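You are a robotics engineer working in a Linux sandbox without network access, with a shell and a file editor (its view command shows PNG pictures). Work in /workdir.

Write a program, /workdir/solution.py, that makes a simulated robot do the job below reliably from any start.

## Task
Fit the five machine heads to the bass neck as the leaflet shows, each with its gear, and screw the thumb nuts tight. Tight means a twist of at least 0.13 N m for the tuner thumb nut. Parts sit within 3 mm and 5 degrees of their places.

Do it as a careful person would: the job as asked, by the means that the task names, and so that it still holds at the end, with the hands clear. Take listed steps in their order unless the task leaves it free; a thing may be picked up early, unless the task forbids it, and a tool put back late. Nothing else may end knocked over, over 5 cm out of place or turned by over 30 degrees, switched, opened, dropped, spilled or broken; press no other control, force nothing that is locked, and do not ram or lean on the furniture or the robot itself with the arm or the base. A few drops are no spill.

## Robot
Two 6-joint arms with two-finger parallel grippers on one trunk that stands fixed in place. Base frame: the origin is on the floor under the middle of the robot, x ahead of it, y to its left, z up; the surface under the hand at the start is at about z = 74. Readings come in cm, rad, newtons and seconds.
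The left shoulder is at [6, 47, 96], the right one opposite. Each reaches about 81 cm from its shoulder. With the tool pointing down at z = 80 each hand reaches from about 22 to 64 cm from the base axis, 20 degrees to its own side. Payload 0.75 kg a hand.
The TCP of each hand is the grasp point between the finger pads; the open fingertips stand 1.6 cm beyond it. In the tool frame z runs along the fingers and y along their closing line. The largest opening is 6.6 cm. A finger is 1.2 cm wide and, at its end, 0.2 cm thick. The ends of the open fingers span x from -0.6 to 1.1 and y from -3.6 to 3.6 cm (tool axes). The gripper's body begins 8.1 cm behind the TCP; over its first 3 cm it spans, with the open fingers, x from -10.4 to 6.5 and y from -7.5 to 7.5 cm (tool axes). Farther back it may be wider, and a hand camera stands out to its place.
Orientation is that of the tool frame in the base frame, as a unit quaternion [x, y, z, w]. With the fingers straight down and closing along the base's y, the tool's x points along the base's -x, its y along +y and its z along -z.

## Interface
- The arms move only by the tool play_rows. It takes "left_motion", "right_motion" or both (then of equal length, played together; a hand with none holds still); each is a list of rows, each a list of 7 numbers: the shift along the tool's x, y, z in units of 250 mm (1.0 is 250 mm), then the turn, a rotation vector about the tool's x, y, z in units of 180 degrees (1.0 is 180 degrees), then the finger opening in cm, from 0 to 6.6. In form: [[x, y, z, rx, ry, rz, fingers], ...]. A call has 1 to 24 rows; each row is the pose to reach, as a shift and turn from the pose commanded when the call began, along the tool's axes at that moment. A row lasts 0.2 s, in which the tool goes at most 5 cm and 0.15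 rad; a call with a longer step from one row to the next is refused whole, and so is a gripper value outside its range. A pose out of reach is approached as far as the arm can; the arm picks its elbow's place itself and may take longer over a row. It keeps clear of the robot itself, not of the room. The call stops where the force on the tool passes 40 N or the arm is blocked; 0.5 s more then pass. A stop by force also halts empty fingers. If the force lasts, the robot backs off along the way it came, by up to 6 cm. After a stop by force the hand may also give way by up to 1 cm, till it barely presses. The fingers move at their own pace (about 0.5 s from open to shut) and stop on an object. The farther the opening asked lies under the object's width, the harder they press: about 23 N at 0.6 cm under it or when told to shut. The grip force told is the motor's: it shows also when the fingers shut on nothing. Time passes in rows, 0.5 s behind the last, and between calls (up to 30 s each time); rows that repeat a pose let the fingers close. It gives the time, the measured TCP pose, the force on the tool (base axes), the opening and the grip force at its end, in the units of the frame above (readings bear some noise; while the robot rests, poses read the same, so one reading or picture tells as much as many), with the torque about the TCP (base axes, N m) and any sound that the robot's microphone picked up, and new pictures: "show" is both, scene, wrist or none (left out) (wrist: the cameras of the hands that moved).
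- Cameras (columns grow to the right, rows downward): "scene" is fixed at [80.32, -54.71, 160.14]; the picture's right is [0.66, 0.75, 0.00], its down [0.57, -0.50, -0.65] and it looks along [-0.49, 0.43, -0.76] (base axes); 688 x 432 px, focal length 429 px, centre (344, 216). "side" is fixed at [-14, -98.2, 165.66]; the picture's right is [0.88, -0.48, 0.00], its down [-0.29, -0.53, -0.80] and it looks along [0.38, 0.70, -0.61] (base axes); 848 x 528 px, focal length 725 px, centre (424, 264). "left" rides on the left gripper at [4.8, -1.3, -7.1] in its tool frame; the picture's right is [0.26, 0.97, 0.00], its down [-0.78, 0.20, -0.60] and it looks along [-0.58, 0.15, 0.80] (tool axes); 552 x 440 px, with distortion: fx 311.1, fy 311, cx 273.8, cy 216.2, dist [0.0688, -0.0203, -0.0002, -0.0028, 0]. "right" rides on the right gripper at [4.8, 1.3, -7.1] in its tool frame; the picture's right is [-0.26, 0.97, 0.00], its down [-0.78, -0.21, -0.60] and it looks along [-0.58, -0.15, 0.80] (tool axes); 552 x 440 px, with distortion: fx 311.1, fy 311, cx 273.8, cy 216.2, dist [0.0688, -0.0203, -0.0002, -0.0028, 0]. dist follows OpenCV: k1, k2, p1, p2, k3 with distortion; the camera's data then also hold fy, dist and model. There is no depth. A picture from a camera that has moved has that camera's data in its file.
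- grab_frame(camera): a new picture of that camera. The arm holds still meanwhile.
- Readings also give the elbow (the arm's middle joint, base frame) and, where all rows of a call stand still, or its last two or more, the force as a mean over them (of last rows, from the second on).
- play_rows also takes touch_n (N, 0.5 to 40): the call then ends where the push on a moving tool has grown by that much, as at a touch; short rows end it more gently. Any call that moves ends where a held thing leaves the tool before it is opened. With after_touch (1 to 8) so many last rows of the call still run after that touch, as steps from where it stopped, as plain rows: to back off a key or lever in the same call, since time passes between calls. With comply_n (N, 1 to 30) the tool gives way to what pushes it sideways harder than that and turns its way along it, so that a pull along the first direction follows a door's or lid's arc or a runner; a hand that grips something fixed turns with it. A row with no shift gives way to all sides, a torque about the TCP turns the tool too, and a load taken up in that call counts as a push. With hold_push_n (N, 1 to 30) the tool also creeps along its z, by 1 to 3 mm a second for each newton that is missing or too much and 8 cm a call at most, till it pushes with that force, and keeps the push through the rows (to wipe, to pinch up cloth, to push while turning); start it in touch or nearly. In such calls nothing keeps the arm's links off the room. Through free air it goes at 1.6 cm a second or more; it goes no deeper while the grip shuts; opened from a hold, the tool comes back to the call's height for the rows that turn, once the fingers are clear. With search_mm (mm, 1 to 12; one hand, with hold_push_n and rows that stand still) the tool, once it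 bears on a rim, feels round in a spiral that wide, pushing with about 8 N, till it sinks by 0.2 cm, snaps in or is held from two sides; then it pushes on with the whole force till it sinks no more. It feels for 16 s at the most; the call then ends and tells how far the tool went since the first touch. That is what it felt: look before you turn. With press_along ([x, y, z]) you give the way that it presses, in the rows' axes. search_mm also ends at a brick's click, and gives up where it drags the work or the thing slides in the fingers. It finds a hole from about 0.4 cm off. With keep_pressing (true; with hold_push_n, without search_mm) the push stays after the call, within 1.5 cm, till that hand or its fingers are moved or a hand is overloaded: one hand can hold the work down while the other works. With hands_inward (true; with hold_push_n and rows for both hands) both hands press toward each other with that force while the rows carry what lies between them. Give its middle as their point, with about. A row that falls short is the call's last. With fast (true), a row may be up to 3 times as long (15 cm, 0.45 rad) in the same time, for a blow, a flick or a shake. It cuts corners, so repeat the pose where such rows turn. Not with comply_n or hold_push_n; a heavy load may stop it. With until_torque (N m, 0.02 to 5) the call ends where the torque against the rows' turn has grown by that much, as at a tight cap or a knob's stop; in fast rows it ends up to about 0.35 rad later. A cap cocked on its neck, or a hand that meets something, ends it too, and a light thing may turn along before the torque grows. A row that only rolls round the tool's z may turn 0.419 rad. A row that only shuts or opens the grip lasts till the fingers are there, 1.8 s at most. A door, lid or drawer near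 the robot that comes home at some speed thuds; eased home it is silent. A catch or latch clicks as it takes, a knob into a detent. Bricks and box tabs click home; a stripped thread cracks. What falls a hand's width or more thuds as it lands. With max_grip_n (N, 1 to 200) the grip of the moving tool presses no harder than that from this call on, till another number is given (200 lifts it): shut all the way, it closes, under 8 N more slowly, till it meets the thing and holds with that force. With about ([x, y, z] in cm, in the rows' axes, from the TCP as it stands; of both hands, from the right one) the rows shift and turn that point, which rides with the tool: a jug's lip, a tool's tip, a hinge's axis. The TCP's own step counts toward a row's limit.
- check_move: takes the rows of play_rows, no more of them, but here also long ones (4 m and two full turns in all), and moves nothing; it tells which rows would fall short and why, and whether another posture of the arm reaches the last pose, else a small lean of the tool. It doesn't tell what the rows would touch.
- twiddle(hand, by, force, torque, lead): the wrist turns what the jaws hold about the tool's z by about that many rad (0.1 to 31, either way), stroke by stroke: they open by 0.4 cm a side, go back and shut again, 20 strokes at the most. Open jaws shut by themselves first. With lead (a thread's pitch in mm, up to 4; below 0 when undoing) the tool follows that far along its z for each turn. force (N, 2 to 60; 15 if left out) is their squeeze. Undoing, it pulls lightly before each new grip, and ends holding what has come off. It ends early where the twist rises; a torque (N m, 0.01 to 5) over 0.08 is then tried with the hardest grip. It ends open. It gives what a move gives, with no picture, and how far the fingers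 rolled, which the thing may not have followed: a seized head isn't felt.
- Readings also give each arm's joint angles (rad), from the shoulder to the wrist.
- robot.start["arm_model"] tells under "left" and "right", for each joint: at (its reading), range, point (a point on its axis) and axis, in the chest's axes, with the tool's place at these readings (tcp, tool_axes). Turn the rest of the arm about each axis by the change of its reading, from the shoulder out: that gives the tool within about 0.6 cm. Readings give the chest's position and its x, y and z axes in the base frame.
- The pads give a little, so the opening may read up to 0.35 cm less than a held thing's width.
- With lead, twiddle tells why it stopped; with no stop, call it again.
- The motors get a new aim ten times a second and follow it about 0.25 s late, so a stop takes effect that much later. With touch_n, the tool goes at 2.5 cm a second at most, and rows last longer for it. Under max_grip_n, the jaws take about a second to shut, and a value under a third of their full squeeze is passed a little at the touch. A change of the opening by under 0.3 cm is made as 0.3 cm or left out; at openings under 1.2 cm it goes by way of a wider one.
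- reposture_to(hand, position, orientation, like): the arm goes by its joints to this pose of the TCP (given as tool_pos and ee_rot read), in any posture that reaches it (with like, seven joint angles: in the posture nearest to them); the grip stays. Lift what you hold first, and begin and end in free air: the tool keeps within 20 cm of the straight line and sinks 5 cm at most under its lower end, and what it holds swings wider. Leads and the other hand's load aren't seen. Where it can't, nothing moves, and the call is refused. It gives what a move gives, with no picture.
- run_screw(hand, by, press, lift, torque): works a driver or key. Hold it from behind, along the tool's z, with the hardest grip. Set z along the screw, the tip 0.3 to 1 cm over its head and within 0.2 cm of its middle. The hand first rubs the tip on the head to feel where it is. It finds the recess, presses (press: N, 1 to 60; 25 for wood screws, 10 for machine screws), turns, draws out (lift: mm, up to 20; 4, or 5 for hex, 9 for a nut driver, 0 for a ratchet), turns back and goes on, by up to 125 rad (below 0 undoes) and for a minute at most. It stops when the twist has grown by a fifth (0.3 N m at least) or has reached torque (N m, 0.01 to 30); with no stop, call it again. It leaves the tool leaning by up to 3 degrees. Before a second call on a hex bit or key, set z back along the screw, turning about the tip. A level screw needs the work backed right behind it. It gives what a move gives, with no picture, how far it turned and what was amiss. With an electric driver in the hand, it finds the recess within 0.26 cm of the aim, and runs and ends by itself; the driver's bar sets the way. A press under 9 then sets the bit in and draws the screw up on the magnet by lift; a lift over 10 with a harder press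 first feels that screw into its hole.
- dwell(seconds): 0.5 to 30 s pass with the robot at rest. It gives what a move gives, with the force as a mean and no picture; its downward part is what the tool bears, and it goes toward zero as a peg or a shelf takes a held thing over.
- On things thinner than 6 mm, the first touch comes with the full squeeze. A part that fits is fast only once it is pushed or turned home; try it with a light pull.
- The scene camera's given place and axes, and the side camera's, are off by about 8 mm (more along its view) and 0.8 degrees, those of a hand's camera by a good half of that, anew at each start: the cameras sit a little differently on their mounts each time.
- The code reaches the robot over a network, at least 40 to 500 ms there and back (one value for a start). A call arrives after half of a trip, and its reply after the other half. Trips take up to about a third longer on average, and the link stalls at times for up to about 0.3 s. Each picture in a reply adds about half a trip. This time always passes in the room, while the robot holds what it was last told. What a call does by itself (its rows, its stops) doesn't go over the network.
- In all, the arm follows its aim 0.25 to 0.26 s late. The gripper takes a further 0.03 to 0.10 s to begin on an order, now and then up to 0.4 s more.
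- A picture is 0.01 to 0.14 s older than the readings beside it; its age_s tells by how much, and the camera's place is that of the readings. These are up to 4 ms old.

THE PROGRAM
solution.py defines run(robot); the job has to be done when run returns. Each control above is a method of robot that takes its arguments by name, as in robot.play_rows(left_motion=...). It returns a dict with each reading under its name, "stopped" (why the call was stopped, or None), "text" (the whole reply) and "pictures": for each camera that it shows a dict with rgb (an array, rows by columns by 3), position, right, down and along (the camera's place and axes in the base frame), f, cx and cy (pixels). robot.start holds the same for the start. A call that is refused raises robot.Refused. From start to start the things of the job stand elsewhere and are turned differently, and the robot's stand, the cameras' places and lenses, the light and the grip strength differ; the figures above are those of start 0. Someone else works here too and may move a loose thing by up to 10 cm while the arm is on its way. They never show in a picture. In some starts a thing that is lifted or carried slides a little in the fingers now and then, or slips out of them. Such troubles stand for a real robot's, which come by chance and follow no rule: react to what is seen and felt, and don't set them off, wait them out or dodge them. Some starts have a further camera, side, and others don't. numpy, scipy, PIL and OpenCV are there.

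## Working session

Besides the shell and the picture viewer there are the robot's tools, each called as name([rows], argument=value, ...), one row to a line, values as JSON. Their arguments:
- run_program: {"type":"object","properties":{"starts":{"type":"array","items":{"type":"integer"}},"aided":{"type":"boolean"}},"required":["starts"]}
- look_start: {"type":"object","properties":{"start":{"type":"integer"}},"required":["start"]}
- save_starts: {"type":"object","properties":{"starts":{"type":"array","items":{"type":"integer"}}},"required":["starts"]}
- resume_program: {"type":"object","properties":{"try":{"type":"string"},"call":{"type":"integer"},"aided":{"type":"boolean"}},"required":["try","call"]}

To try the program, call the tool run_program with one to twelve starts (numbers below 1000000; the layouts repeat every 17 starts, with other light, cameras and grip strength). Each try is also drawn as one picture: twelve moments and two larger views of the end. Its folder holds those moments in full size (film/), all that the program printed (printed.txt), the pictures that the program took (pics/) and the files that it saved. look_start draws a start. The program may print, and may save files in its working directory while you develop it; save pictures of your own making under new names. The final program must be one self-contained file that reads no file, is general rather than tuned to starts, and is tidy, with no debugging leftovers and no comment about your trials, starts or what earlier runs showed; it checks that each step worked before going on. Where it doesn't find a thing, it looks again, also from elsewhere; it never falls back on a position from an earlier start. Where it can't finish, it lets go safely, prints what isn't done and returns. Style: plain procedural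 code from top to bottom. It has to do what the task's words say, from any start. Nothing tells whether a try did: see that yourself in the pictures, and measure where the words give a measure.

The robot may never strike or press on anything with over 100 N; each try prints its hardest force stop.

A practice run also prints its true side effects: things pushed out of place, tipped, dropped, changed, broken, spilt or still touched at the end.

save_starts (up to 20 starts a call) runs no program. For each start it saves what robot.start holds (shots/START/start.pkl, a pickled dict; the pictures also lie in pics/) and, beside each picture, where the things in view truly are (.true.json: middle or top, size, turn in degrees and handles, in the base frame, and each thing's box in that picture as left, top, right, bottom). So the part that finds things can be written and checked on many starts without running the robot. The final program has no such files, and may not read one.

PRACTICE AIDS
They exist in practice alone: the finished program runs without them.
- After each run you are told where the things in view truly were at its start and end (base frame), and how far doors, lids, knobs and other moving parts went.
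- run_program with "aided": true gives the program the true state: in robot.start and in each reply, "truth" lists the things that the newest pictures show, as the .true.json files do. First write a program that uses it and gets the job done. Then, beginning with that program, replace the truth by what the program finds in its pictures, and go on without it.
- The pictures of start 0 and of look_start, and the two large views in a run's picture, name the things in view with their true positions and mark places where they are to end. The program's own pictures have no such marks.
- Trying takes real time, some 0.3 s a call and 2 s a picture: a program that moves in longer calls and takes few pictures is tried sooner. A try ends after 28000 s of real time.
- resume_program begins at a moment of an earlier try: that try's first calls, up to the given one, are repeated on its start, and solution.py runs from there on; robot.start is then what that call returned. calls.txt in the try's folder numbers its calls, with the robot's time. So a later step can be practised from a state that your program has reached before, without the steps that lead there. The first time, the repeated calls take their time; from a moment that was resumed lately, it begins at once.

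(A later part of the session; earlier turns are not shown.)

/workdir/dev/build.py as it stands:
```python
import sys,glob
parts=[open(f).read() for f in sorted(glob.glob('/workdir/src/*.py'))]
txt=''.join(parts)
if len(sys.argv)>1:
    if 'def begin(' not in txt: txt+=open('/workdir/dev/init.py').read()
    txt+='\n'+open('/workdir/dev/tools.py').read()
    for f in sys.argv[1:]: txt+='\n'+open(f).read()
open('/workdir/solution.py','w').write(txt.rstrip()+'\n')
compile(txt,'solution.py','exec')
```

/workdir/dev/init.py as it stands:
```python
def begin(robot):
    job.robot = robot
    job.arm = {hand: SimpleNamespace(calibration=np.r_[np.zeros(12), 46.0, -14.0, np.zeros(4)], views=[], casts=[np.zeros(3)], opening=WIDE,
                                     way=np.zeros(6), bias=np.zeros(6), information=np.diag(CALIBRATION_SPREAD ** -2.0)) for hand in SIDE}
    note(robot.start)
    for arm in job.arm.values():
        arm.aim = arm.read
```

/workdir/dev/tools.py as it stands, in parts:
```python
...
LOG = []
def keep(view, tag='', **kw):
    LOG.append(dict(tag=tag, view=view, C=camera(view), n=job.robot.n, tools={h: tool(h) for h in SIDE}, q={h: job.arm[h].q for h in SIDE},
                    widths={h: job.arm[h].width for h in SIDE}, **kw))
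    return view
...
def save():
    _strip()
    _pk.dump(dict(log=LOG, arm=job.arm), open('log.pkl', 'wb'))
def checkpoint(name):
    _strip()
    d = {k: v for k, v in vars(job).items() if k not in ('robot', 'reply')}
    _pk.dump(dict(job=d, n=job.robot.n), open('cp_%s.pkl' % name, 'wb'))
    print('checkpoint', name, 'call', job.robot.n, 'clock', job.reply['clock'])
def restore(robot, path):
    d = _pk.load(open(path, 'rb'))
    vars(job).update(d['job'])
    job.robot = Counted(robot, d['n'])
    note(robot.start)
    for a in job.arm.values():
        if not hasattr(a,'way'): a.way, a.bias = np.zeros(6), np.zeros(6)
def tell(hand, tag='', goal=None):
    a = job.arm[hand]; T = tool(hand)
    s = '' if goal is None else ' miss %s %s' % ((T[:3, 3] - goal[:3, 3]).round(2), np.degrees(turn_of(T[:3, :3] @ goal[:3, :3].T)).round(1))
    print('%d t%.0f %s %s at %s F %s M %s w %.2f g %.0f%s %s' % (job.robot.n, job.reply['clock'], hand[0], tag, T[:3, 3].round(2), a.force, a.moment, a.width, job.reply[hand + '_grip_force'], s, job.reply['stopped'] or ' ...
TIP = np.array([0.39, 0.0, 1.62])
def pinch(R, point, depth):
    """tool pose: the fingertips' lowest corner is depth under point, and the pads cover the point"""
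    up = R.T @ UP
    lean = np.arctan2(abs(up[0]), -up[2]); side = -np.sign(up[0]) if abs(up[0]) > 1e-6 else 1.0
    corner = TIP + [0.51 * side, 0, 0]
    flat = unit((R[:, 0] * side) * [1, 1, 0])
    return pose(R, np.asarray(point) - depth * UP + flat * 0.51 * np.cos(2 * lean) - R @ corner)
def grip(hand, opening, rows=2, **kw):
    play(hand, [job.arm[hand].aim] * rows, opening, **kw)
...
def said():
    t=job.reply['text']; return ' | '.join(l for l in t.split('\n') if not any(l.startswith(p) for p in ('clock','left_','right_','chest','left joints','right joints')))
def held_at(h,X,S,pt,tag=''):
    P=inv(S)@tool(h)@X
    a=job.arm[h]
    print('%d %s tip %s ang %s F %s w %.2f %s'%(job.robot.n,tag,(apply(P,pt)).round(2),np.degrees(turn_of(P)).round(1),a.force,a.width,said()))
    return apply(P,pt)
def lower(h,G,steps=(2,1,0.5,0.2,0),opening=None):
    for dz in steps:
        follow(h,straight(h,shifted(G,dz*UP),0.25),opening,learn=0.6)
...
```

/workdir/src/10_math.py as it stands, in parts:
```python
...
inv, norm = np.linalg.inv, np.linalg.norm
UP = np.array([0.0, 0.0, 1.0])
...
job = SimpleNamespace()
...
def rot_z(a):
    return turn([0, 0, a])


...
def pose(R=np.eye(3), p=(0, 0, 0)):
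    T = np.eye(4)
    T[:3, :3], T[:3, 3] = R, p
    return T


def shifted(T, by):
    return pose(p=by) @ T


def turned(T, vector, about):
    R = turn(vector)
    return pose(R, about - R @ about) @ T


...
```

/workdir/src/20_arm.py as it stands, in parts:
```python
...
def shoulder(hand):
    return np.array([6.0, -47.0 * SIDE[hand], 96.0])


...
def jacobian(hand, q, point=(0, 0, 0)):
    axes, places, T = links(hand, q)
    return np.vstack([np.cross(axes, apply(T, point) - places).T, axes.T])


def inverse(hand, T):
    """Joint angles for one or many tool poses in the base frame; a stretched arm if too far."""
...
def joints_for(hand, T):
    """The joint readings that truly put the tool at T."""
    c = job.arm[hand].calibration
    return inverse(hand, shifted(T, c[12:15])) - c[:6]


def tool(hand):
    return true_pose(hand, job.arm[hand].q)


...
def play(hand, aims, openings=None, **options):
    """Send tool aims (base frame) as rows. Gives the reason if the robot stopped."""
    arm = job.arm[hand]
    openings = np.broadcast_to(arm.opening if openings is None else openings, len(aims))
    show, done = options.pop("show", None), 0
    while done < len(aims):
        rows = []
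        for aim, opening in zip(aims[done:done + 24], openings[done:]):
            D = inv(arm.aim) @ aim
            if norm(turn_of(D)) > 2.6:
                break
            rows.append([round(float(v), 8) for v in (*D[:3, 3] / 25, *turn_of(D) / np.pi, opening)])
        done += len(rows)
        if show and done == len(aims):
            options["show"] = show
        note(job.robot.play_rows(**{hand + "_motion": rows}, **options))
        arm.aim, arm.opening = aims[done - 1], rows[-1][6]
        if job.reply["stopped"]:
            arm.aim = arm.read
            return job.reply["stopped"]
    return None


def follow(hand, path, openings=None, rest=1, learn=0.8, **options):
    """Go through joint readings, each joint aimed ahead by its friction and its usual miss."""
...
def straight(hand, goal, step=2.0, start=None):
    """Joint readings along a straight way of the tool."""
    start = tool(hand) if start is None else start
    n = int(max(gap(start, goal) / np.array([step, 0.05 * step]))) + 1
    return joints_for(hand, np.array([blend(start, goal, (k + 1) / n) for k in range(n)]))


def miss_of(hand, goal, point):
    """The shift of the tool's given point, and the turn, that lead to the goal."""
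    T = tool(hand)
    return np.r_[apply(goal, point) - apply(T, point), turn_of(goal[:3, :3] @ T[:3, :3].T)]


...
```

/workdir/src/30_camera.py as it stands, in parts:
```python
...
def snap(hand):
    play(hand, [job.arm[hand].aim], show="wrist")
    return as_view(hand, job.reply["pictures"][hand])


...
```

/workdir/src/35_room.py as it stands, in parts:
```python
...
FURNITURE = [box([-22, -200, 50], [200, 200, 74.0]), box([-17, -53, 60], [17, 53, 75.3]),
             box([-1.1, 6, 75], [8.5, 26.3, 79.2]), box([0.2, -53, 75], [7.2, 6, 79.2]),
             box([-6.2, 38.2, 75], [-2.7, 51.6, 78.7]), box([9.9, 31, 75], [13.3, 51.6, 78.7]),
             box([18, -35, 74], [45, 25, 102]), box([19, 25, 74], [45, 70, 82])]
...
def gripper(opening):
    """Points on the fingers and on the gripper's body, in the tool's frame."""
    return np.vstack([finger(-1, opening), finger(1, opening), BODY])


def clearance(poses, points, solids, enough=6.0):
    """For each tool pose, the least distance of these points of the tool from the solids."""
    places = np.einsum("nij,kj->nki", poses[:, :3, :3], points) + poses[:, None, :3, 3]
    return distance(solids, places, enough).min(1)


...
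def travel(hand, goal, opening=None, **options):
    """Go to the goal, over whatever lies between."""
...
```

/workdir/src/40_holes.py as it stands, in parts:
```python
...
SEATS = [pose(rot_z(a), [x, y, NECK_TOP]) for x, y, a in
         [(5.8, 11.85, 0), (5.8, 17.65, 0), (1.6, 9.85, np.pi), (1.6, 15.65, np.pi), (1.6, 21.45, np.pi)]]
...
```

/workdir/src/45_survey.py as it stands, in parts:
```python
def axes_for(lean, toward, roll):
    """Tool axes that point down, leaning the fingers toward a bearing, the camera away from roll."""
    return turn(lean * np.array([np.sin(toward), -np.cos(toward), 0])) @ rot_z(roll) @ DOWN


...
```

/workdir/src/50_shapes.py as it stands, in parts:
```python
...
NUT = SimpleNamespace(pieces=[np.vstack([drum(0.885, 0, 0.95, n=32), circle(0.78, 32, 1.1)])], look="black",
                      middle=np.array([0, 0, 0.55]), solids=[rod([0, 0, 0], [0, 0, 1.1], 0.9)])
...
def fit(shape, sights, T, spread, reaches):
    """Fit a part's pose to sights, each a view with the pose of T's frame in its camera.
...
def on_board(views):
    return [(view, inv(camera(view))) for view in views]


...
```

```bash
cd /workdir && for f in exp/e5.py exp/e6.py exp/e7.py exp/e8.py; do echo "=== $f"; cat $f; done; cat dev/show.py dev/lib.py; cat runs/019_start9/printed.txt | tail -60
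```

```text
=== exp/e5.py
def run(robot):
    restore(robot,'/workdir/runs/011_start9/cp_held.pkl')
    h='left'; arm=job.arm[h]; S=SEATS[4]; tip=np.array([0,0,-3.2])
    try:
        X=job.held
        at=lambda z: shifted(S,z*UP)@inv(X)
        for z in (5,4.2,3.8,3.5,3.3,3.1,2.9,2.7,2.4,2.0,1.5,1.0,0.7,0.5,0.3,0.1,-0.1,-0.3):
            follow(h,straight(h,at(z),0.2),learn=0.6 if z>3.3 else 0.2); held_at(h,X,S,tip,'z %.1f'%z)
            if z in (3.5,2.0,0.7,-0.3):
                v=keep(snap(h),'ins',held=X)
        checkpoint('in')
        grip(h,3.6); held_at(h,X,S,tip,'open'); keep(snap(h),'ins',H=S)
        follow(h,straight(h,shifted(tool(h),4*UP),0.5))
        vs=[look_from(h,apply(S,HEAD.middle),14,0.35,-0.6,roll,'seated') for roll in (-1.2,0.6)]
        H,share,n=fit(HEAD,on_board(vs),S,[.3,.3,.3,.05,.05,.05],[8,5,3,2]); print(H,share,n)
        checkpoint('seated')
    finally:
        save()
=== exp/e6.py
def run(robot):
    restore(robot,'/workdir/runs/016_start9/cp_in.pkl')
    h='left'; arm=job.arm[h]; S=SEATS[4]; tip=np.array([0,0,-3.2])
    try:
        X=job.held
        at=lambda z: shifted(S,z*UP)@inv(X)
        for z in (-1,-2,-3,-4,-5,-2,0,0.5,1.0,0.5,0,-0.3):
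            follow(h,straight(h,at(z),0.3),learn=0.0); held_at(h,X,S,tip,'z %.1f'%z)
            if z in (-5,1.0):
                v=keep(snap(h),'ins',held=X)
                Y,share,n=fit(HEAD,in_hand([v]),X,[.2,.2,.2,.1,.1,.1],[10,6,4,3,2]); D=inv(X)@Y; print('in hand',D[:3,3],np.degrees(turn_of(D)),share,n)
    finally:
        save()
=== exp/e7.py
def run(robot):
    restore(robot,'/workdir/runs/016_start9/cp_seated.pkl')
    h='right'; arm=job.arm[h]; S=SEATS[4]
    try:
        # left arm watches from the side
        R=Rotation.align_vectors([unit([0.55,-0.75,-0.4]),[0,0,-1]],[MOUNT['left'][:3,2],-MOUNT['left'][:3,1]],[10,1])[0].as_matrix()
        T=looking_at('left',S[:3,3]+[0,0,1],19,axes_for(0.95,-0.75,2.4)); print(joints_for('left',T),T[:3,3],(T@MOUNT['left'])[:3,2:],clearance(T[None],gripper(WIDE),FURNITURE))
        travel('left',T)
        vs=[look_from(h,[-6.2,-3.5,76.5],13,0.3,0.9,roll,'gear') for roll in (0.2,1.8)]
        P,share,n=fit(GEAR,on_board(vs),pose(p=[-6.2,-3.5,76.1]),[.3,.3,.1,.01,.01,.001],[8,5,3,2]); print(P[:3,3],share,n)
        R=axes_for(0.66,1.05,1.05+np.pi)
        G=pinch(R,apply(P,GEAR.middle),0.2); print(joints_for(h,G))
        travel(h,shifted(G,3*UP),3.8); lower(h,G); tell(h,'at gear',G); keep(snap(h),'open',H=P,shape='brass')
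        grip(h,0,4); tell(h,'grip',G); X=inv(tool(h))@P
        follow(h,straight(h,shifted(G,3*UP),0.3))
        X=infit(h,GEAR,X,[.2,.2,.2,.05,.05,.001])
        at=lambda z: shifted(pose(p=S[:3,3]),z*UP)@inv(X)
        print(joints_for(h,at(0.2)))
        travel(h,at(4))
        for z in (3,2.4,2.0,1.8,1.6,1.4,1.2,1.0,0.8,0.6,0.4,0.2,0.0):
            follow(h,straight(h,at(z),0.2),learn=0.6 if z>1.7 else 0.2); held_at(h,X,pose(p=S[:3,3]),[0,0,0],'z %.1f'%z)
            if z in (2.0,0.0):
                keep(snap(h),'ins',held=X,shape='brass'); keep(snap('left'),'watch',H=tool(h)@X,shape='brass')
        grip(h,3.3); held_at(h,X,pose(p=S[:3,3]),[0,0,0],'open')
        follow(h,straight(h,shifted(tool(h),4*UP),0.5)); keep(snap('left'),'watch',H=pose(p=S[:3,3]+0.17*UP),shape='brass')
        # nut
        N=pose(p=[-6.8,10.5,75.3])
        vs=[look_from(h,N[:3,3],13,0.45,1.0,roll,'nut') for roll in (0.3,1.8)]
        N,share,n=fit(NUT,on_board(vs),N,[.5,.5,.1,.01,.01,.001],[15,10,8,5,3,2]); print(N[:3,3],share,n)
        R=axes_for(0.66,0.9,0.9+np.pi)
        G=pinch(R,apply(N,NUT.middle),0.25); print(joints_for(h,G))
        travel(h,shifted(G,3*UP),3.0); lower(h,G); tell(h,'at nut',G); keep(snap(h),'open',H=N,shape='black')
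        grip(h,0,4); tell(h,'grip',G); X=inv(tool(h))@N
        follow(h,straight(h,shifted(G,3*UP),0.3))
        job.held=infit(h,NUT,X,[.2,.1,.2,.05,.05,.001])
        checkpoint('nut')
    finally:
        save()
=== exp/e8.py
def arc(h,T,angle,about,dz=0,step=0.1):
    n=int(abs(angle)/step)+1
    return joints_for(h,np.array([shifted(turned(T,UP*angle*(k+1)/n,about),dz*UP*(k+1)/n) for k in range(n)]))
def run(robot):
    restore(robot,'/workdir/runs/018_start9/cp_nut.pkl')
    h='right'; arm=job.arm[h]; S=SEATS[4]; c=S[:3,3]; S0=pose(p=c)
    try:
        T=looking_at('left',c+[0,0,1.5],15,axes_for(0.62,-0.9,-0.9)); print(joints_for('left',T),T[:3,3],(T@MOUNT['left'])[:3,2:],clearance(T[None],gripper(WIDE),FURNITURE))
        travel('left',T)
        X=job.held
        at=lambda z,a=0: shifted(pose(rot_z(a),c),z*UP)@inv(X)
        print([joints_for(h,at(1.5,a)) for a in (-0.5,0,0.5)])
        travel(h,at(4,0.4))
        for z in (3,2.5,2.2,2.0,1.8,1.6,1.4,1.2,1.0,0.8):
            follow(h,straight(h,at(z,0.4),0.2),learn=0.6 if z>1.7 else 0.0); held_at(h,X,S0,[0,0,0],'z %.1f'%z)
            if z in (2.0,0.8):
                keep(snap('left'),'watch',H=tool(h)@X,shape='black')
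        checkpoint('on')
        z=apply(tool(h)@X,[0,0,0])[2]-c[2]
        for k in range(10):
            for a in (0.0,-0.4):
                follow(h,arc(h,at(z-0.4,a+0.4),-0.4,c),learn=0); held_at(h,X,S0,[0,0,0],'turn M %s'%arm.moment)
            z=apply(tool(h)@X,[0,0,0])[2]-c[2]
            follow(h,[arm.q],learn=0)
            grip(h,2.6); held_at(h,X,S0,[0,0,0],'open')
            if k in (0,1,4,9): keep(snap('left'),'watch',H=shifted(S0,z*UP),shape='black')
            follow(h,arc(h,at(z,-0.4),0.8,c),learn=0.5); 
            grip(h,0); held_at(h,X,S0,[0,0,0],'shut')
    finally:
        save()
exec(open('/workdir/dev/lib.py').read())
run=sys.argv[1]; tags=sys.argv[2].split(','); cols=int(sys.argv[3]); sc=float(sys.argv[4]); pad=int(sys.argv[5]) if len(sys.argv)>5 else 0
d=pickle.load(open(glob.glob('runs/%s*/log.pkl'%run)[0],'rb')); L=d['log']; job.arm=d['arm']
SH={'metal':HEAD,'brass':GEAR,'black':NUT}; ims=[];lab=[]
for e in L:
    if tags!=['all'] and e['tag'] not in tags and str(e['n']) not in tags: continue
    v=e['view']; sh=SH[e.get('shape','metal')]
    if 'H' in e or 'held' in e:
        M=inv(e['C'])@e['H'] if 'H' in e else inv(mount(v.hand))@e['held']
        ims.append(draw(v,M,sh,sc,pad,full=not pad))
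    else: ims.append(cv2.resize(v.rgb,None,fx=sc if not pad else 0.6,fy=sc if not pad else 0.6))
    lab.append('%d %s'%(e['n'],e['tag']))
sheet(ims,'v/a.png',cols,labels=lab)
import sys,glob,pickle,time; sys.path.insert(0,'/workdir/dev')
for _f in sorted(glob.glob('/workdir/src/*.py')): exec(compile(open(_f).read(),_f,'exec'))
if 'begin' not in globals(): exec(open('/workdir/dev/init.py').read())
from sheet import sheet
from plot import plot
np.set_printoptions(suppress=True,precision=3,linewidth=200)
exec(open('/workdir/dev/rect.py').read())
[ 0.659  0.49   1.849  0.632  0.25  -0.785] [-2.926 25.558 82.524] [[ 0.701 -8.919]
 [-0.638 31.019]
 [-0.318 85.473]] [1.874]
[array([ 1.024,  1.228,  0.423, -0.473,  0.986, -2.399]), array([ 0.921,  1.062,  0.757, -0.058,  0.682, -3.139]), array([0.817, 1.213, 0.454, 0.371, 0.963, 2.386])]
182 z 3.0 tip [-0.58  0.54  3.32] ang [ 1.7  0.4 24.7] F [-12.7 -14.4   2.1] w 1.60 
183 z 2.5 tip [-0.27  0.2   2.49] ang [ 0.5  0.6 23.7] F [-16.5 -17.6   1.4] w 1.60 
184 z 2.2 tip [0.12 0.19 2.53] ang [ 0.7 -0.7 22.9] F [18.  18.4 -4.6] w 1.60 
185 z 2.0 tip [-0.1   0.03  1.95] ang [ 0.1  0.2 23. ] F [-13.9 -17.4   2.3] w 1.60 
187 z 1.8 tip [0.08 0.08 1.84] ang [ 0.1 -0.2 23. ] F [1.  0.7 0.7] w 1.60 
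188 z 1.6 tip [-0.1  -0.01  1.76] ang [-0.2  0.3 23.2] F [ 9.1 11.4 -3.7] w 1.60 
189 z 1.4 tip [-0.06 -0.03  1.53] ang [-0.2  0.2 23. ] F [-6.9 -7.2  3. ] w 1.60 
190 z 1.2 tip [-0.03  0.02  1.44] ang [ 0.1  0.2 22.9] F [-11.1  -9.5   2.8] w 1.60 
191 z 1.0 tip [0.09 0.08 1.42] ang [ 0.1 -0.2 22.9] F [ 1.  -0.6  3.7] w 1.60 
192 z 0.8 tip [0.1  0.08 1.37] ang [-0.  -0.2 22.8] F [-11.1 -11.6   5.1] w 1.60 
checkpoint on call 193 clock 367.3
194 turn M [ 0.03 -0.05  0.07] tip [0.11 0.2  1.32] ang [0.  0.4 2.7] F [ 9.1 10.6 -3.7] w 1.60 right hand out of reach, approached as far as the arm can: row 5 (row 5: joint 6 at its end (1 is at the shoulder); short by 0.2 cm and 0.052 rad)
195 turn M [ 0.07 -0.04  0.06] tip [0.11 0.2  1.33] ang [0.  0.4 2.7] F [ 9.  11.3 -3.3] w 1.60 right hand out of reach, approached as far as the arm can: row 1 (row 1: joint 6 at its end (1 is at the shoulder); short by 0.1 cm and 0.087 rad)
197 open tip [0.03 0.3  2.09] ang [ 0.9  0.4 29. ] F [10.6 10.8 -3.1] w 2.58 
200 shut tip [0.25 0.55 4.61] ang [ 2.3 -0.8 29.8] F [-10.   -9.8   1.6] w 0.00 
201 turn M [-0.12  0.12  0.06] tip [-0.22 -0.11  2.88] ang [ 2.  -1.2  5. ] F [15.5 18.6 -3.9] w 0.00 
202 turn M [ 0.   -0.1   0.09] tip [-0.1  -0.1   2.87] ang [ 2.3 -1.2  2.4] F [1.8 1.5 0.9] w 0.00 right hand out of reach, approached as far as the arm can: row 1 (row 1: joint 6 at its end (1 is at the shoulder); short by 0.5 cm and 0.035 rad)
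204 open tip [-0.67 -0.54  5.03] ang [ 4.5 -1.6 26.9] F [-7.2 -6.1  1.6] w 2.60 
207 shut tip [-0.17 -0.37  3.82] ang [ 1.4 -1.  36.5] F [ 3.4  5.9 -2.8] w 0.00 
208 turn M [-0.07  0.08  0.12] tip [-1.67 -0.78  5.03] ang [ 5.6 -1.8 11.9] F [13.5 13.8 -3.4] w 0.00 
209 turn M [-0.05 -0.06  0.1 ] tip [-2.01 -0.52  4.13] ang [ 6.  -0.4  1.4] F [ 3.1  3.5 -1.2] w 0.00 right hand out of reach, approached as far as the arm can: row 4 (row 4: joint 6 at its end (1 is at the shoulder); short by 0.5 cm and 0.105 rad)
211 open tip [-3.39 -3.72  5.01] ang [10.5  0.3 22.7] F [11.1 10.6 -4.8] w 2.60 
213 shut tip [-0.49 -0.91  5.77] ang [ 1.9 -2.  40.8] F [-7.1 -4.9  2.5] w 0.00 
214 turn M [-0.12 -0.05  0.16] tip [-2.99 -1.52  6.6 ] ang [10.  -1.2 18.5] F [12.2 12.2 -4.5] w 0.00 
215 turn M [-0.12  0.06  0.11] tip [-3.9  -0.33  5.06] ang [11.5  0.8 -0.1] F [ 7.1  6.9 -5. ] w 0.00 
217 open tip [-6.76 -6.11  6.37] ang [19.4  4.  18.4] F [ 6.5  6.5 -5.7] w 2.60 
219 shut tip [-0.92 -1.09  6.48] ang [ 4.  -1.9 33.5] F [-13.2 -13.7   1.3] w 0.00 
220 turn M [-0.16 -0.05  0.19] tip [-3.3   0.13  7.97] ang [12.6 -1.5 14.6] F [13.4 13.7 -4. ] w 0.00 
221 turn M [-0.13  0.07  0.09] tip [-3.94  1.12  6.87] ang [16.2  0.4 -2.3] F [11.2 11.9 -5.1] w 0.00 right hand out of reach, approached as far as the arm can: row 5 (row 5: joint 6 at its end (1 is at the shoulder); short by 0.4 cm and 0.052 rad)
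223 open tip [-8.67 -3.25  8.49] ang [26.2  7.9 18.2] F [ 8.3  9.  -4.2] w 2.60 
226 shut tip [-0.75  0.24  8.12] ang [ 4.4 -2.2 31.3] F [-6.6 -6.5  1.5] w 0.00 
227 turn M [-0.03  0.08  0.13] tip [-2.86  0.66 10.07] ang [14.1 -1.7 13.2] F [13.  13.1 -3.2] w 0.00 
228 turn M [-0.1   0.06  0.06] tip [-3.37  1.43  9.37] ang [19.2 -0.7 -3.4] F [ 8.7  9.8 -3.6] w 0.00 right hand out of reach, approached as far as the arm can: row 5 (row 5: joint 6 at its end (1 is at the shoulder); short by 0.5 cm and 0.07 rad)
230 open tip [-9.15 -2.58 10.79] ang [29.1 10.5 20.2] F [10.1 10.7 -4.6] w 2.60 
232 shut tip [ 0.02  0.85 10.45] ang [ 3.6 -2.9 29.9] F [-11.5 -11.5   0.1] w 0.00 
233 turn M [-0.1   0.1   0.12] tip [-2.48  0.25 12.49] ang [14.  -2.1 13.2] F [12.7 13.  -2.2] w 0.00 
234 turn M [-0.1   0.07  0.07] tip [-2.96  1.24 12.23] ang [20.4 -1.6 -3.4] F [12.9 13.1 -3.6] w 0.00 right hand out of reach, approached as far as the arm can: row 5 (row 5: joint 6 at its end (1 is at the shoulder); short by 0.6 cm and 0.07 rad)
236 open tip [-8.91 -3.71 12.96] ang [28.4 12.2 23.2] F [ 9.9  9.6 -2.9] w 2.60 
238 shut tip [ 0.22  0.8  11.61] ang [ 3.8 -2.1 26.4] F [10.4 11.7 -3.2] w 0.00 
239 turn M [-0.07  0.04  0.11] tip [-1.97 -0.1  15.39] ang [14.1 -3.3 11.2] F [13.  14.4 -0.7] w 0.00 
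240 turn M [-0.09  0.11  0.09] tip [-2.35  0.46 15.3 ] ang [20.8 -2.9 -2.7] F [12.  13.5 -1.6] w 0.00 right hand out of reach, approached as far as the arm can: row 4 (row 4: joint 6 at its end (1 is at the shoulder); short by 0.4 cm and 0.052 rad)
242 open tip [-8.45 -4.88 15.94] ang [24.9 12.1 29.9] F [-8.6 -7.5 -0.7] w 2.60 
244 shut tip [-0.07  0.53 16.29] ang [ 4.1 -3.7 25.2] F [-3.4 -2.6  0.4] w 0.00 
245 turn M [-0.09  0.03  0.1 ] tip [-1.29  0.36 18.88] ang [14.9 -4.4  7.7] F [14.9 15.7 -0.3] w 0.00 
246 turn M [ 0.05 -0.1   0.05] tip [-1.41  0.48 18.14] ang [18.9 -4.3 -1.1] F [ 7.7  8.2 -2.5] w 0.00 right hand out of reach, approached as far as the arm can: row 3 (row 3: joint 6 at its end (1 is at the shoulder); short by 0.6 cm and 0.105 rad)
248 open tip [-6.73 -2.79 18.26] ang [18.9  8.8 34.4] F [-4.1 -3.6  1.2] w 2.60 
250 shut tip [-0.46  1.34 22.27] ang [ 9.2 -4.5 16.6] F [-8.5 -8.  -1.2] w 0.00 
251 turn M [-0.12  0.1   0.1 ] tip [ 0.37  0.61 22.71] ang [14.2 -5.9  1.7] F [17.2 18.9  3.6] w 0.00 right hand out of reach, approached as far as the arm can: row 5 (row 5: joint 6 at its end (1 is at the shoulder); short by 0.7 cm and 0.087 rad)
252 turn M [-0.12  0.06  0.06] tip [ 0.44  0.49 22.44] ang [14.5 -6.1  1.2] F [16.9 18.1  2.7] w 0.00 right hand out of reach, approached as far as the arm can: row 1 (row 1: joint 6 at its end (1 is at the shoulder); short by 1.1 cm and 0.07 rad)
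254 open tip [-2.3   1.39 24.02] ang [13.4 -1.8 24.7] F [-7.6 -6.3 -1. ] w 2.60 
257 shut tip [ 0.67 -0.71 25.08] ang [13.1 -6.1  1.4] F [ 1.5  1.7 -2.7] w 0.00 
```

View /workdir/start0/pics/000_scene.png

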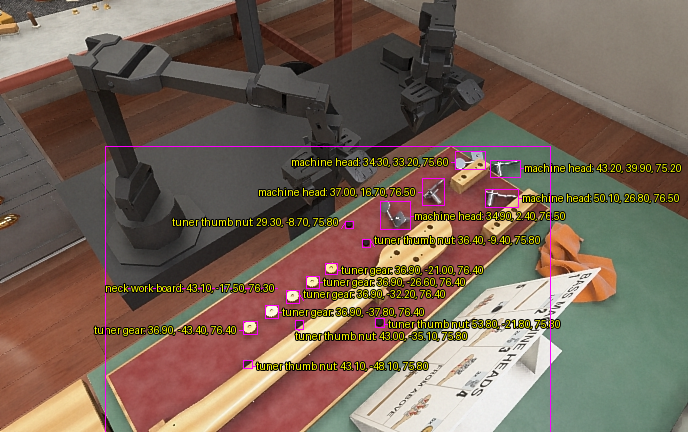

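View /workdir/start0/pics/000_side.png

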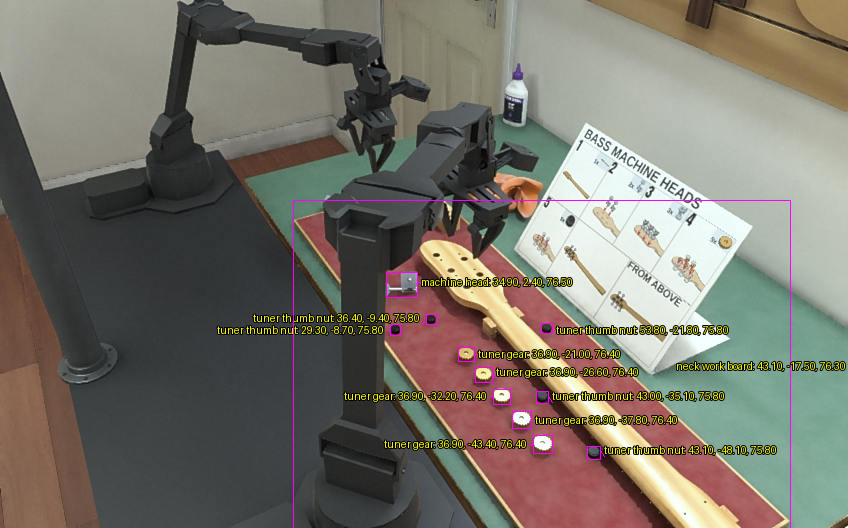

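```bash
cd /workdir && python3 - <<'E'
import re
s=open('src/20_arm.py').read()
s=s.replace('''        if job.reply["stopped"]:
            arm.aim = arm.read
            return job.reply["stopped"]
''','''        if job.reply["stopped"] or "out of reach" in job.reply["text"]:
            arm.aim = arm.read
            return job.reply["stopped"] or "out of reach"
''')
open('src/20_arm.py','w').write(s)
E
cat > exp/e9.py <<'E'
def arc(h,T,angle,about,dz=0,step=0.1):
    n=int(abs(angle)/step)+1
    return joints_for(h,np.array([shifted(turned(T,UP*angle*(k+1)/n,about),dz*UP*(k+1)/n) for k in range(n)]))
def run(robot):
    restore(robot,'/workdir/runs/019_start9/cp_on.pkl')
    h='right'; arm=job.arm[h]; S=SEATS[4]; c=S[:3,3]; S0=pose(p=c)
    try:
        X=job.held
        at=lambda z,a=0: shifted(pose(rot_z(a),c),z*UP)@inv(X)
        follow(h,arc(h,at(1.0,0.4),-0.25,c),learn=0); held_at(h,X,S0,[0,0,0],'turn M %s'%arm.moment)
        follow(h,[joints_for(h,at(1.35,0.15))],learn=0)
        grip(h,2.8); held_at(h,X,S0,[0,0,0],'open')
        follow(h,straight(h,shifted(tool(h),4*UP),0.5)); keep(snap('left'),'watch',H=shifted(S0,1.4*UP),shape='black')
        sh=shoulder(h)-arm.calibration[12:15]; b=np.arctan2(*(c-sh)[1::-1]); print('bearing',b)
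        G=lambda a,z=1.45: pinch(axes_for(0.85,b+a,b+a),c+(z+0.3)*UP,0.3)
        for a in (-0.5,-0.4,0,0.4,0.5): print(a,joints_for(h,G(a)),clearance(G(a)[None],gripper(2.6),FURNITURE))
        A=0.35
        travel(h,shifted(G(A),3*UP),2.8); lower(h,G(A)); tell(h,'at nut',G(A)); keep(snap(h),'own',H=shifted(S0,1.4*UP),shape='black')
        checkpoint('under')
        for k in range(30):
            grip(h,0,max_grip_n=15); w=arm.width
            follow(h,arc(h,G(A),-2*A,c,-0.2),learn=0,rest=2)
            T=tool(h); m=miss_of(h,G(-A),TIP)
            print(job.robot.n,k,'w %.2f %.2f'%(w,arm.width),'tau6 %.3f'%(arm.moment@T[:3,2]),'M',arm.moment,'F',arm.force,'miss',m[:3].round(2),np.degrees(m[3:]).round(1),said())
            follow(h,[joints_for(h,G(-A))],learn=0); grip(h,2.7)
            follow(h,arc(h,G(-A),2*A,c),learn=0.5)
            if k%3==0: keep(snap(h),'own',H=shifted(S0,1.4*UP),shape='black'); keep(snap('left'),'watch',H=shifted(S0,1.4*UP),shape='black')
        checkpoint('turned')
    finally:
        save()
E
python3 dev/build.py exp/e9.py
```

```text
(no output)
```

resume_program(try="019_start9", call=193)

```text
start 9: the program ran to its end; ended at 675 s after 183 calls; force stops 0; side effects: none; picture: runs/020_start9/film.png
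truly, at the start (base frame, cm): machine head middle [62.2, 44.7, 75.2], turned 29.0 degrees; tuner gear middle [41.9, -16.0, 76.4], turned -90.0 degrees; machine head middle [57.4, 28.2, 77.9], turned -90.0 degrees; tuner gear middle [41.9, -21.6, 76.4], turned -90.0 degrees; machine head middle [57.4, 21.0, 77.9], turned -90.0 degrees; tuner gear middle [41.9, -27.2, 76.4], turned -90.0 degrees; machine head middle [44.0, 46.0, 75.2], turned 58.0 degrees; tuner gear middle [41.9, -32.8, 76.4], turned -90.0 degrees; machine head middle [40.8, 21.9, 76.5], turned -149.0 degrees; tuner gear middle [41.9, -38.4, 76.4], turned -90.0 degrees; tuner thumb nut middle [59.9, -5.3, 75.8], turned -117.0 degrees; tuner thumb nut middle [43.1, -10.2, 75.8], turned -81.0 degrees; tuner thumb nut middle [41.3, -2.0, 75.8], turned 147.0 degrees; tuner thumb nut middle [56.3, -27.4, 75.8], turned -75.0 degrees; tuner thumb nut middle [37.8, -45.0, 75.8], turned 66.0 degrees; neck work board middle [48.1, -12.5, 76.3], turned -90.0 degrees
truly, at the end (base frame, cm): machine head middle [62.2, 44.7, 75.2], turned 29.0 degrees; tuner gear middle [50.2, 8.7, 79.7], turned -94.0 degrees; machine head middle [57.4, 28.2, 77.9], turned -90.0 degrees; tuner gear middle [42.0, -21.7, 76.4], turned -88.0 degrees; machine head middle [47.5, 7.8, 78.4], turned -93.0 degrees; tuner gear middle [41.9, -27.2, 76.4], turned -90.0 degrees; machine head middle [44.0, 46.0, 75.2], turned 58.0 degrees; tuner gear middle [41.9, -32.8, 76.4], turned -90.0 degrees; machine head middle [40.8, 21.8, 76.5], turned -149.0 degrees; tuner gear middle [41.9, -38.4, 76.4], turned -90.0 degrees; tuner thumb nut middle [59.9, -5.3, 75.8], turned -117.0 degrees; tuner thumb nut middle [43.1, -10.2, 75.8],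 turned -81.0 degrees; tuner thumb nut middle [50.2, 8.7, 80.8], turned -83.0 degrees; tuner thumb nut middle [56.3, -27.4, 75.8], turned -75.0 degrees; tuner thumb nut middle [37.8, -45.0, 75.8], turned 66.0 degrees; neck work board middle [48.1, -12.5, 76.3], turned -90.0 degrees
0.  1.  2.2] 
254 8 w 1.62 1.62 tau6 0.099 M [0.7  0.4  0.78] F [ -8.5 -15.9   5.9] miss [-0.18 -0.02 -0.09] [0.3 0.7 2.3] 
259 9 w 1.62 1.62 tau6 0.132 M [0.65 0.39 0.68] F [ -8.7 -15.3   6.8] miss [-0.19 -0.05 -0.13] [0.  0.8 2.3] 
266 10 w 1.62 1.62 tau6 0.119 M [0.67 0.34 0.69] F [ -7.2 -13.4   5.6] miss [-0.18  0.01 -0.09] [-0.1  0.6  2.1] 
271 11 w 1.62 1.62 tau6 0.108 M [0.71 0.33 0.74] F [ -6.5 -13.    5.9] miss [-0.19 -0.01 -0.11] [0.1 0.6 2.3] 
276 12 w 1.62 1.62 tau6 0.130 M [0.72 0.41 0.76] F [ -6.9 -14.6   5.6] miss [-0.18 -0.01 -0.1 ] [0.2 0.7 2.3] 
283 13 w 1.62 1.62 tau6 0.107 M [0.63 0.33 0.66] F [-2.2 -5.   4.7] miss [-0.19 -0.02 -0.11] [0.2 0.7 2. ] 
288 14 w 1.62 1.62 tau6 0.146 M [0.7  0.38 0.7 ] F [ -6.2 -13.4   4.8] miss [-0.17  0.02 -0.07] [0.1 0.7 2.1] 
293 15 w 1.62 1.62 tau6 0.133 M [0.68 0.45 0.74] F [ -8.7 -15.    6.9] miss [-0.14  0.   -0.07] [-0.   0.7  2.2] 
300 16 w 1.62 1.62 tau6 0.121 M [0.68 0.32 0.68] F [ -7.  -13.7   6.7] miss [-0.21 -0.03 -0.1 ] [0.2 0.5 2.4] 
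305 17 w 1.62 1.62 tau6 0.129 M [0.7  0.43 0.75] F [ -7.1 -15.7   6. ] miss [-0.2  -0.02 -0.08] [0.4 0.7 2.5] 
310 18 w 1.62 1.62 tau6 0.212 M [0.67 0.53 0.65] F [ -7.4 -15.    6.5] miss [-0.16  0.   -0.03] [0.3 0.7 2.2] 
317 19 w 1.62 1.62 tau6 0.046 M [0.59 0.3  0.7 ] F [ -8.4 -15.4   6.3] miss [-0.23  0.   -0.12] [-0.   0.8  2.2] 
322 20 w 1.62 1.62 tau6 0.119 M [0.7  0.36 0.72] F [ -7.9 -13.8   5.8] miss [-0.19  0.   -0.05] [0.4 0.4 2.3] 
327 21 w 1.62 1.62 tau6 0.039 M [0.58 0.33 0.71] F [ -8.5 -15.5   6.9] miss [-0.16 -0.01 -0.12] [0.1 0.5 2.5] 
334 22 w 1.62 1.62 tau6 -0.006 M [0.55 0.26 0.71] F [ -5.7 -10.5   6.2] miss [-0.24 -0.03 -0.14] [0.2 0.5 2.1] 
339 23 w 1.62 1.62 tau6 0.041 M [0.56 0.25 0.64] F [ -7.1 -12.8   7.4] miss [-0.19 -0.01 -0.17] [0.3 0.5 1.9] 
344 24 w 1.62 1.62 tau6 0.116 M [0.64 0.35 0.67] F [ -7.7 -13.5   6.9] miss [-0.27 -0.03 -0.16] [0.  0.7 1.8] 
351 25 w 1.62 1.62 tau6 0.204 M [0.61 0.41 0.53] F [ -7.7 -13.9   5.8] miss [-0.16  0.03 -0.04] [0.  0.3 2. ] 
356 26 w 1.62 1.62 tau6 0.049 M [0.59 0.35 0.72] F [ -8.6 -14.9   5.9] miss [-0.16  0.03 -0.06] [0.  0.6 2.5] 
361 27 w 1.62 1.62 tau6 0.056 M [0.61 0.32 0.71] F [ -6.5 -15.3   6. ] miss [-0.22  0.01 -0.11] [0.1 0.5 2.2] 
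368 28 w 1.62 1.62 tau6 0.177 M [0.65 0.42 0.62] F [ -8.3 -15.3   6.3] miss [-0.21  0.03 -0.07] [0.2 0.6 2.3] 
373 29 w 1.62 1.62 tau6 0.085 M [0.66 0.33 0.72] F [ -7.9 -14.4   5.4] miss [-0.2   0.07 -0.06] [0.3 0.6 2.3] 
checkpoint turned call 376 clock 675.4
```

```bash
cd /workdir && head -22 runs/020_start9/printed.txt | cut -c1-220; rm -f v/a.png; python3 dev/show.py 020 watch,own 6 1.6 45
```

```text
194 turn M [ 0.09 -0.07  0.06] tip [0.08 0.2  1.31] ang [-0.2 -0.1  8.1] F [12.  15.1 -4.1] w 1.60 
196 open tip [0.15 0.02 1.43] ang [-0.4  0.   8.1] F [15.5 19.1 -5. ] w 2.80 
bearing 0.9009852749492813
-0.5 [ 1.048  1.09   0.791 -0.824  0.677  1.089] [1.45]
-0.4 [ 1.025  1.046  0.879 -0.789  0.564  0.997] [1.45]
0 [ 0.919  0.977  1.019 -0.047  0.298 -0.011] [1.45]
0.4 [ 0.813  1.046  0.879  0.694  0.564 -1.018] [1.45]
0.5 [ 0.79   1.09   0.791  0.729  0.677 -1.11 ] [1.45]
205 t392 r at nut at [ 1.42 20.92 82.36] F [-6.8 -5.5  4.2] M [-0.07  0.1   0.  ] w 2.80 g 0 miss [-0.   -0.   -0.04] [-0.2  0.  -0.3] 
checkpoint under call 206 clock 392.4
208 0 w 1.68 1.62 tau6 0.160 M [0.71 0.49 0.75] F [ -6.6 -14.3   6.7] miss [-0.12 -0.04 -0.07] [-0.2  0.4  2.2] 
215 1 w 1.62 1.62 tau6 0.209 M [0.64 0.54 0.62] F [ -8.1 -15.6   6.9] miss [0.01 0.03 0.06] [0.3 0.2 2.1] 
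220 2 w 1.62 1.62 tau6 0.138 M [0.67 0.41 0.69] F [ -8.2 -14.7   7.2] miss [-0.05 -0.03 -0.02] [0.3 0.4 1.8] 
225 3 w 1.62 1.62 tau6 0.045 M [0.64 0.41 0.8 ] F [ -7.9 -14.3   7.4] miss [-0.09 -0.03 -0.04] [0.4 0.4 2.3] 
232 4 w 1.62 1.62 tau6 0.120 M [0.65 0.38 0.69] F [ -6.  -11.8   6.6] miss [-0.13 -0.03 -0.11] [0.  0.7 1.8] 
237 5 w 1.62 1.62 tau6 0.041 M [0.6  0.26 0.69] F [ -9.1 -16.3   5.9] miss [-0.13 -0.02 -0.06] [0.1 0.6 2.1] 
242 6 w 1.62 1.62 tau6 0.123 M [0.67 0.4  0.72] F [ -8.1 -14.8   6.1] miss [-0.13 -0.04 -0.11] [0.  0.8 2.4] 
249 7 w 1.62 1.62 tau6 0.103 M [0.66 0.3  0.69] F [ -6.4 -12.1   6.8] miss [-0.21 -0.08 -0.27] [0.  1.  2.2] 
254 8 w 1.62 1.62 tau6 0.099 M [0.7  0.4  0.78] F [ -8.5 -15.9   5.9] miss [-0.18 -0.02 -0.09] [0.3 0.7 2.3] 
259 9 w 1.62 1.62 tau6 0.132 M [0.65 0.39 0.68] F [ -8.7 -15.3   6.8] miss [-0.19 -0.05 -0.13] [0.  0.8 2.3] 
266 10 w 1.62 1.62 tau6 0.119 M [0.67 0.34 0.69] F [ -7.2 -13.4   5.6] miss [-0.18  0.01 -0.09] [-0.1  0.6  2.1] 
271 11 w 1.62 1.62 tau6 0.108 M [0.71 0.33 0.74] F [ -6.5 -13.    5.9] miss [-0.19 -0.01 -0.11] [0.1 0.6 2.3] 
```

View /workdir/v/a.png

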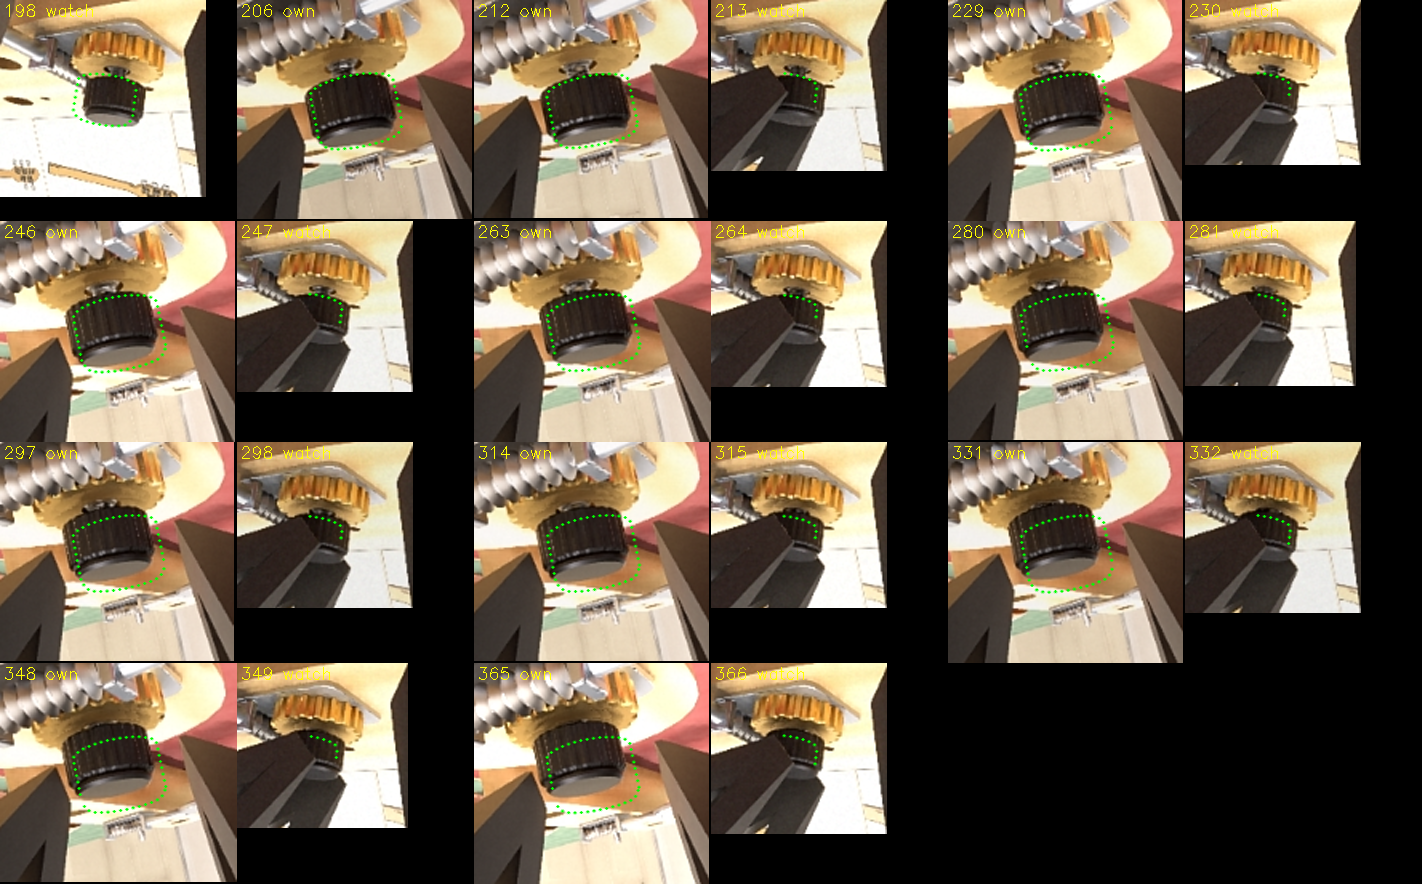

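```bash
cd /workdir && cat > exp/e10.py <<'E'
def arc(h,T,angle,about,dz=0,step=0.1):
    n=int(abs(angle)/step)+1
    return joints_for(h,np.array([shifted(turned(T,UP*angle*(k+1)/n,about),dz*UP*(k+1)/n) for k in range(n)]))
def torques(h):
    a=job.arm[h]; J=jacobian(h,a.q); return J[:3].T@a.force/100+J[3:].T@a.moment
def run(robot):
    restore(robot,'/workdir/runs/020_start9/cp_turned.pkl')
    h='right'; arm=job.arm[h]; S=SEATS[4]; c=S[:3,3]; S0=pose(p=c)
    try:
        sh=shoulder(h)-arm.calibration[12:15]; b=np.arctan2(*(c-sh)[1::-1])
        G=lambda a,z=1.35: pinch(axes_for(0.85,b+a,b+a),c+(z+0.3)*UP,0.3)
        A=0.35
        N=shifted(S0,1.05*UP)
        for k in range(30):
            grip(h,0,max_grip_n=15 if k<20 else 200); w=arm.width
            if k>=12: keep(snap(h),'shut',H=N,shape='black')
            follow(h,arc(h,G(A),-2*A,c,-0.2),learn=0,rest=0)
            T=tool(h); m=miss_of(h,G(-A),TIP)
            print(job.robot.n,k,'w %.2f %.2f'%(w,arm.width),'tau',torques(h),'dq',(1000*(inverse(h,arm.aim)-arm.q)).round(0),said(),end=' ')
            if k>=12: keep(snap(h),'end',H=N,shape='black')
            follow(h,[joints_for(h,G(-A))],learn=0); grip(h,2.7)
            follow(h,arc(h,G(-A),2*A,c),learn=0.5)
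            v=keep(snap(h),'own',H=N,shape='black')
            N,share,n=fit(NUT,on_board([v]),N,[.05,.05,.3,.001,.001,.001],[6,4,3,2]); print((N[:3,3]-c).round(2),round(share,2)); LOG[-1]['H']=N
        checkpoint('turned')
    finally:
        save()
E
python3 dev/build.py exp/e10.py
```

```text
(no output)
```

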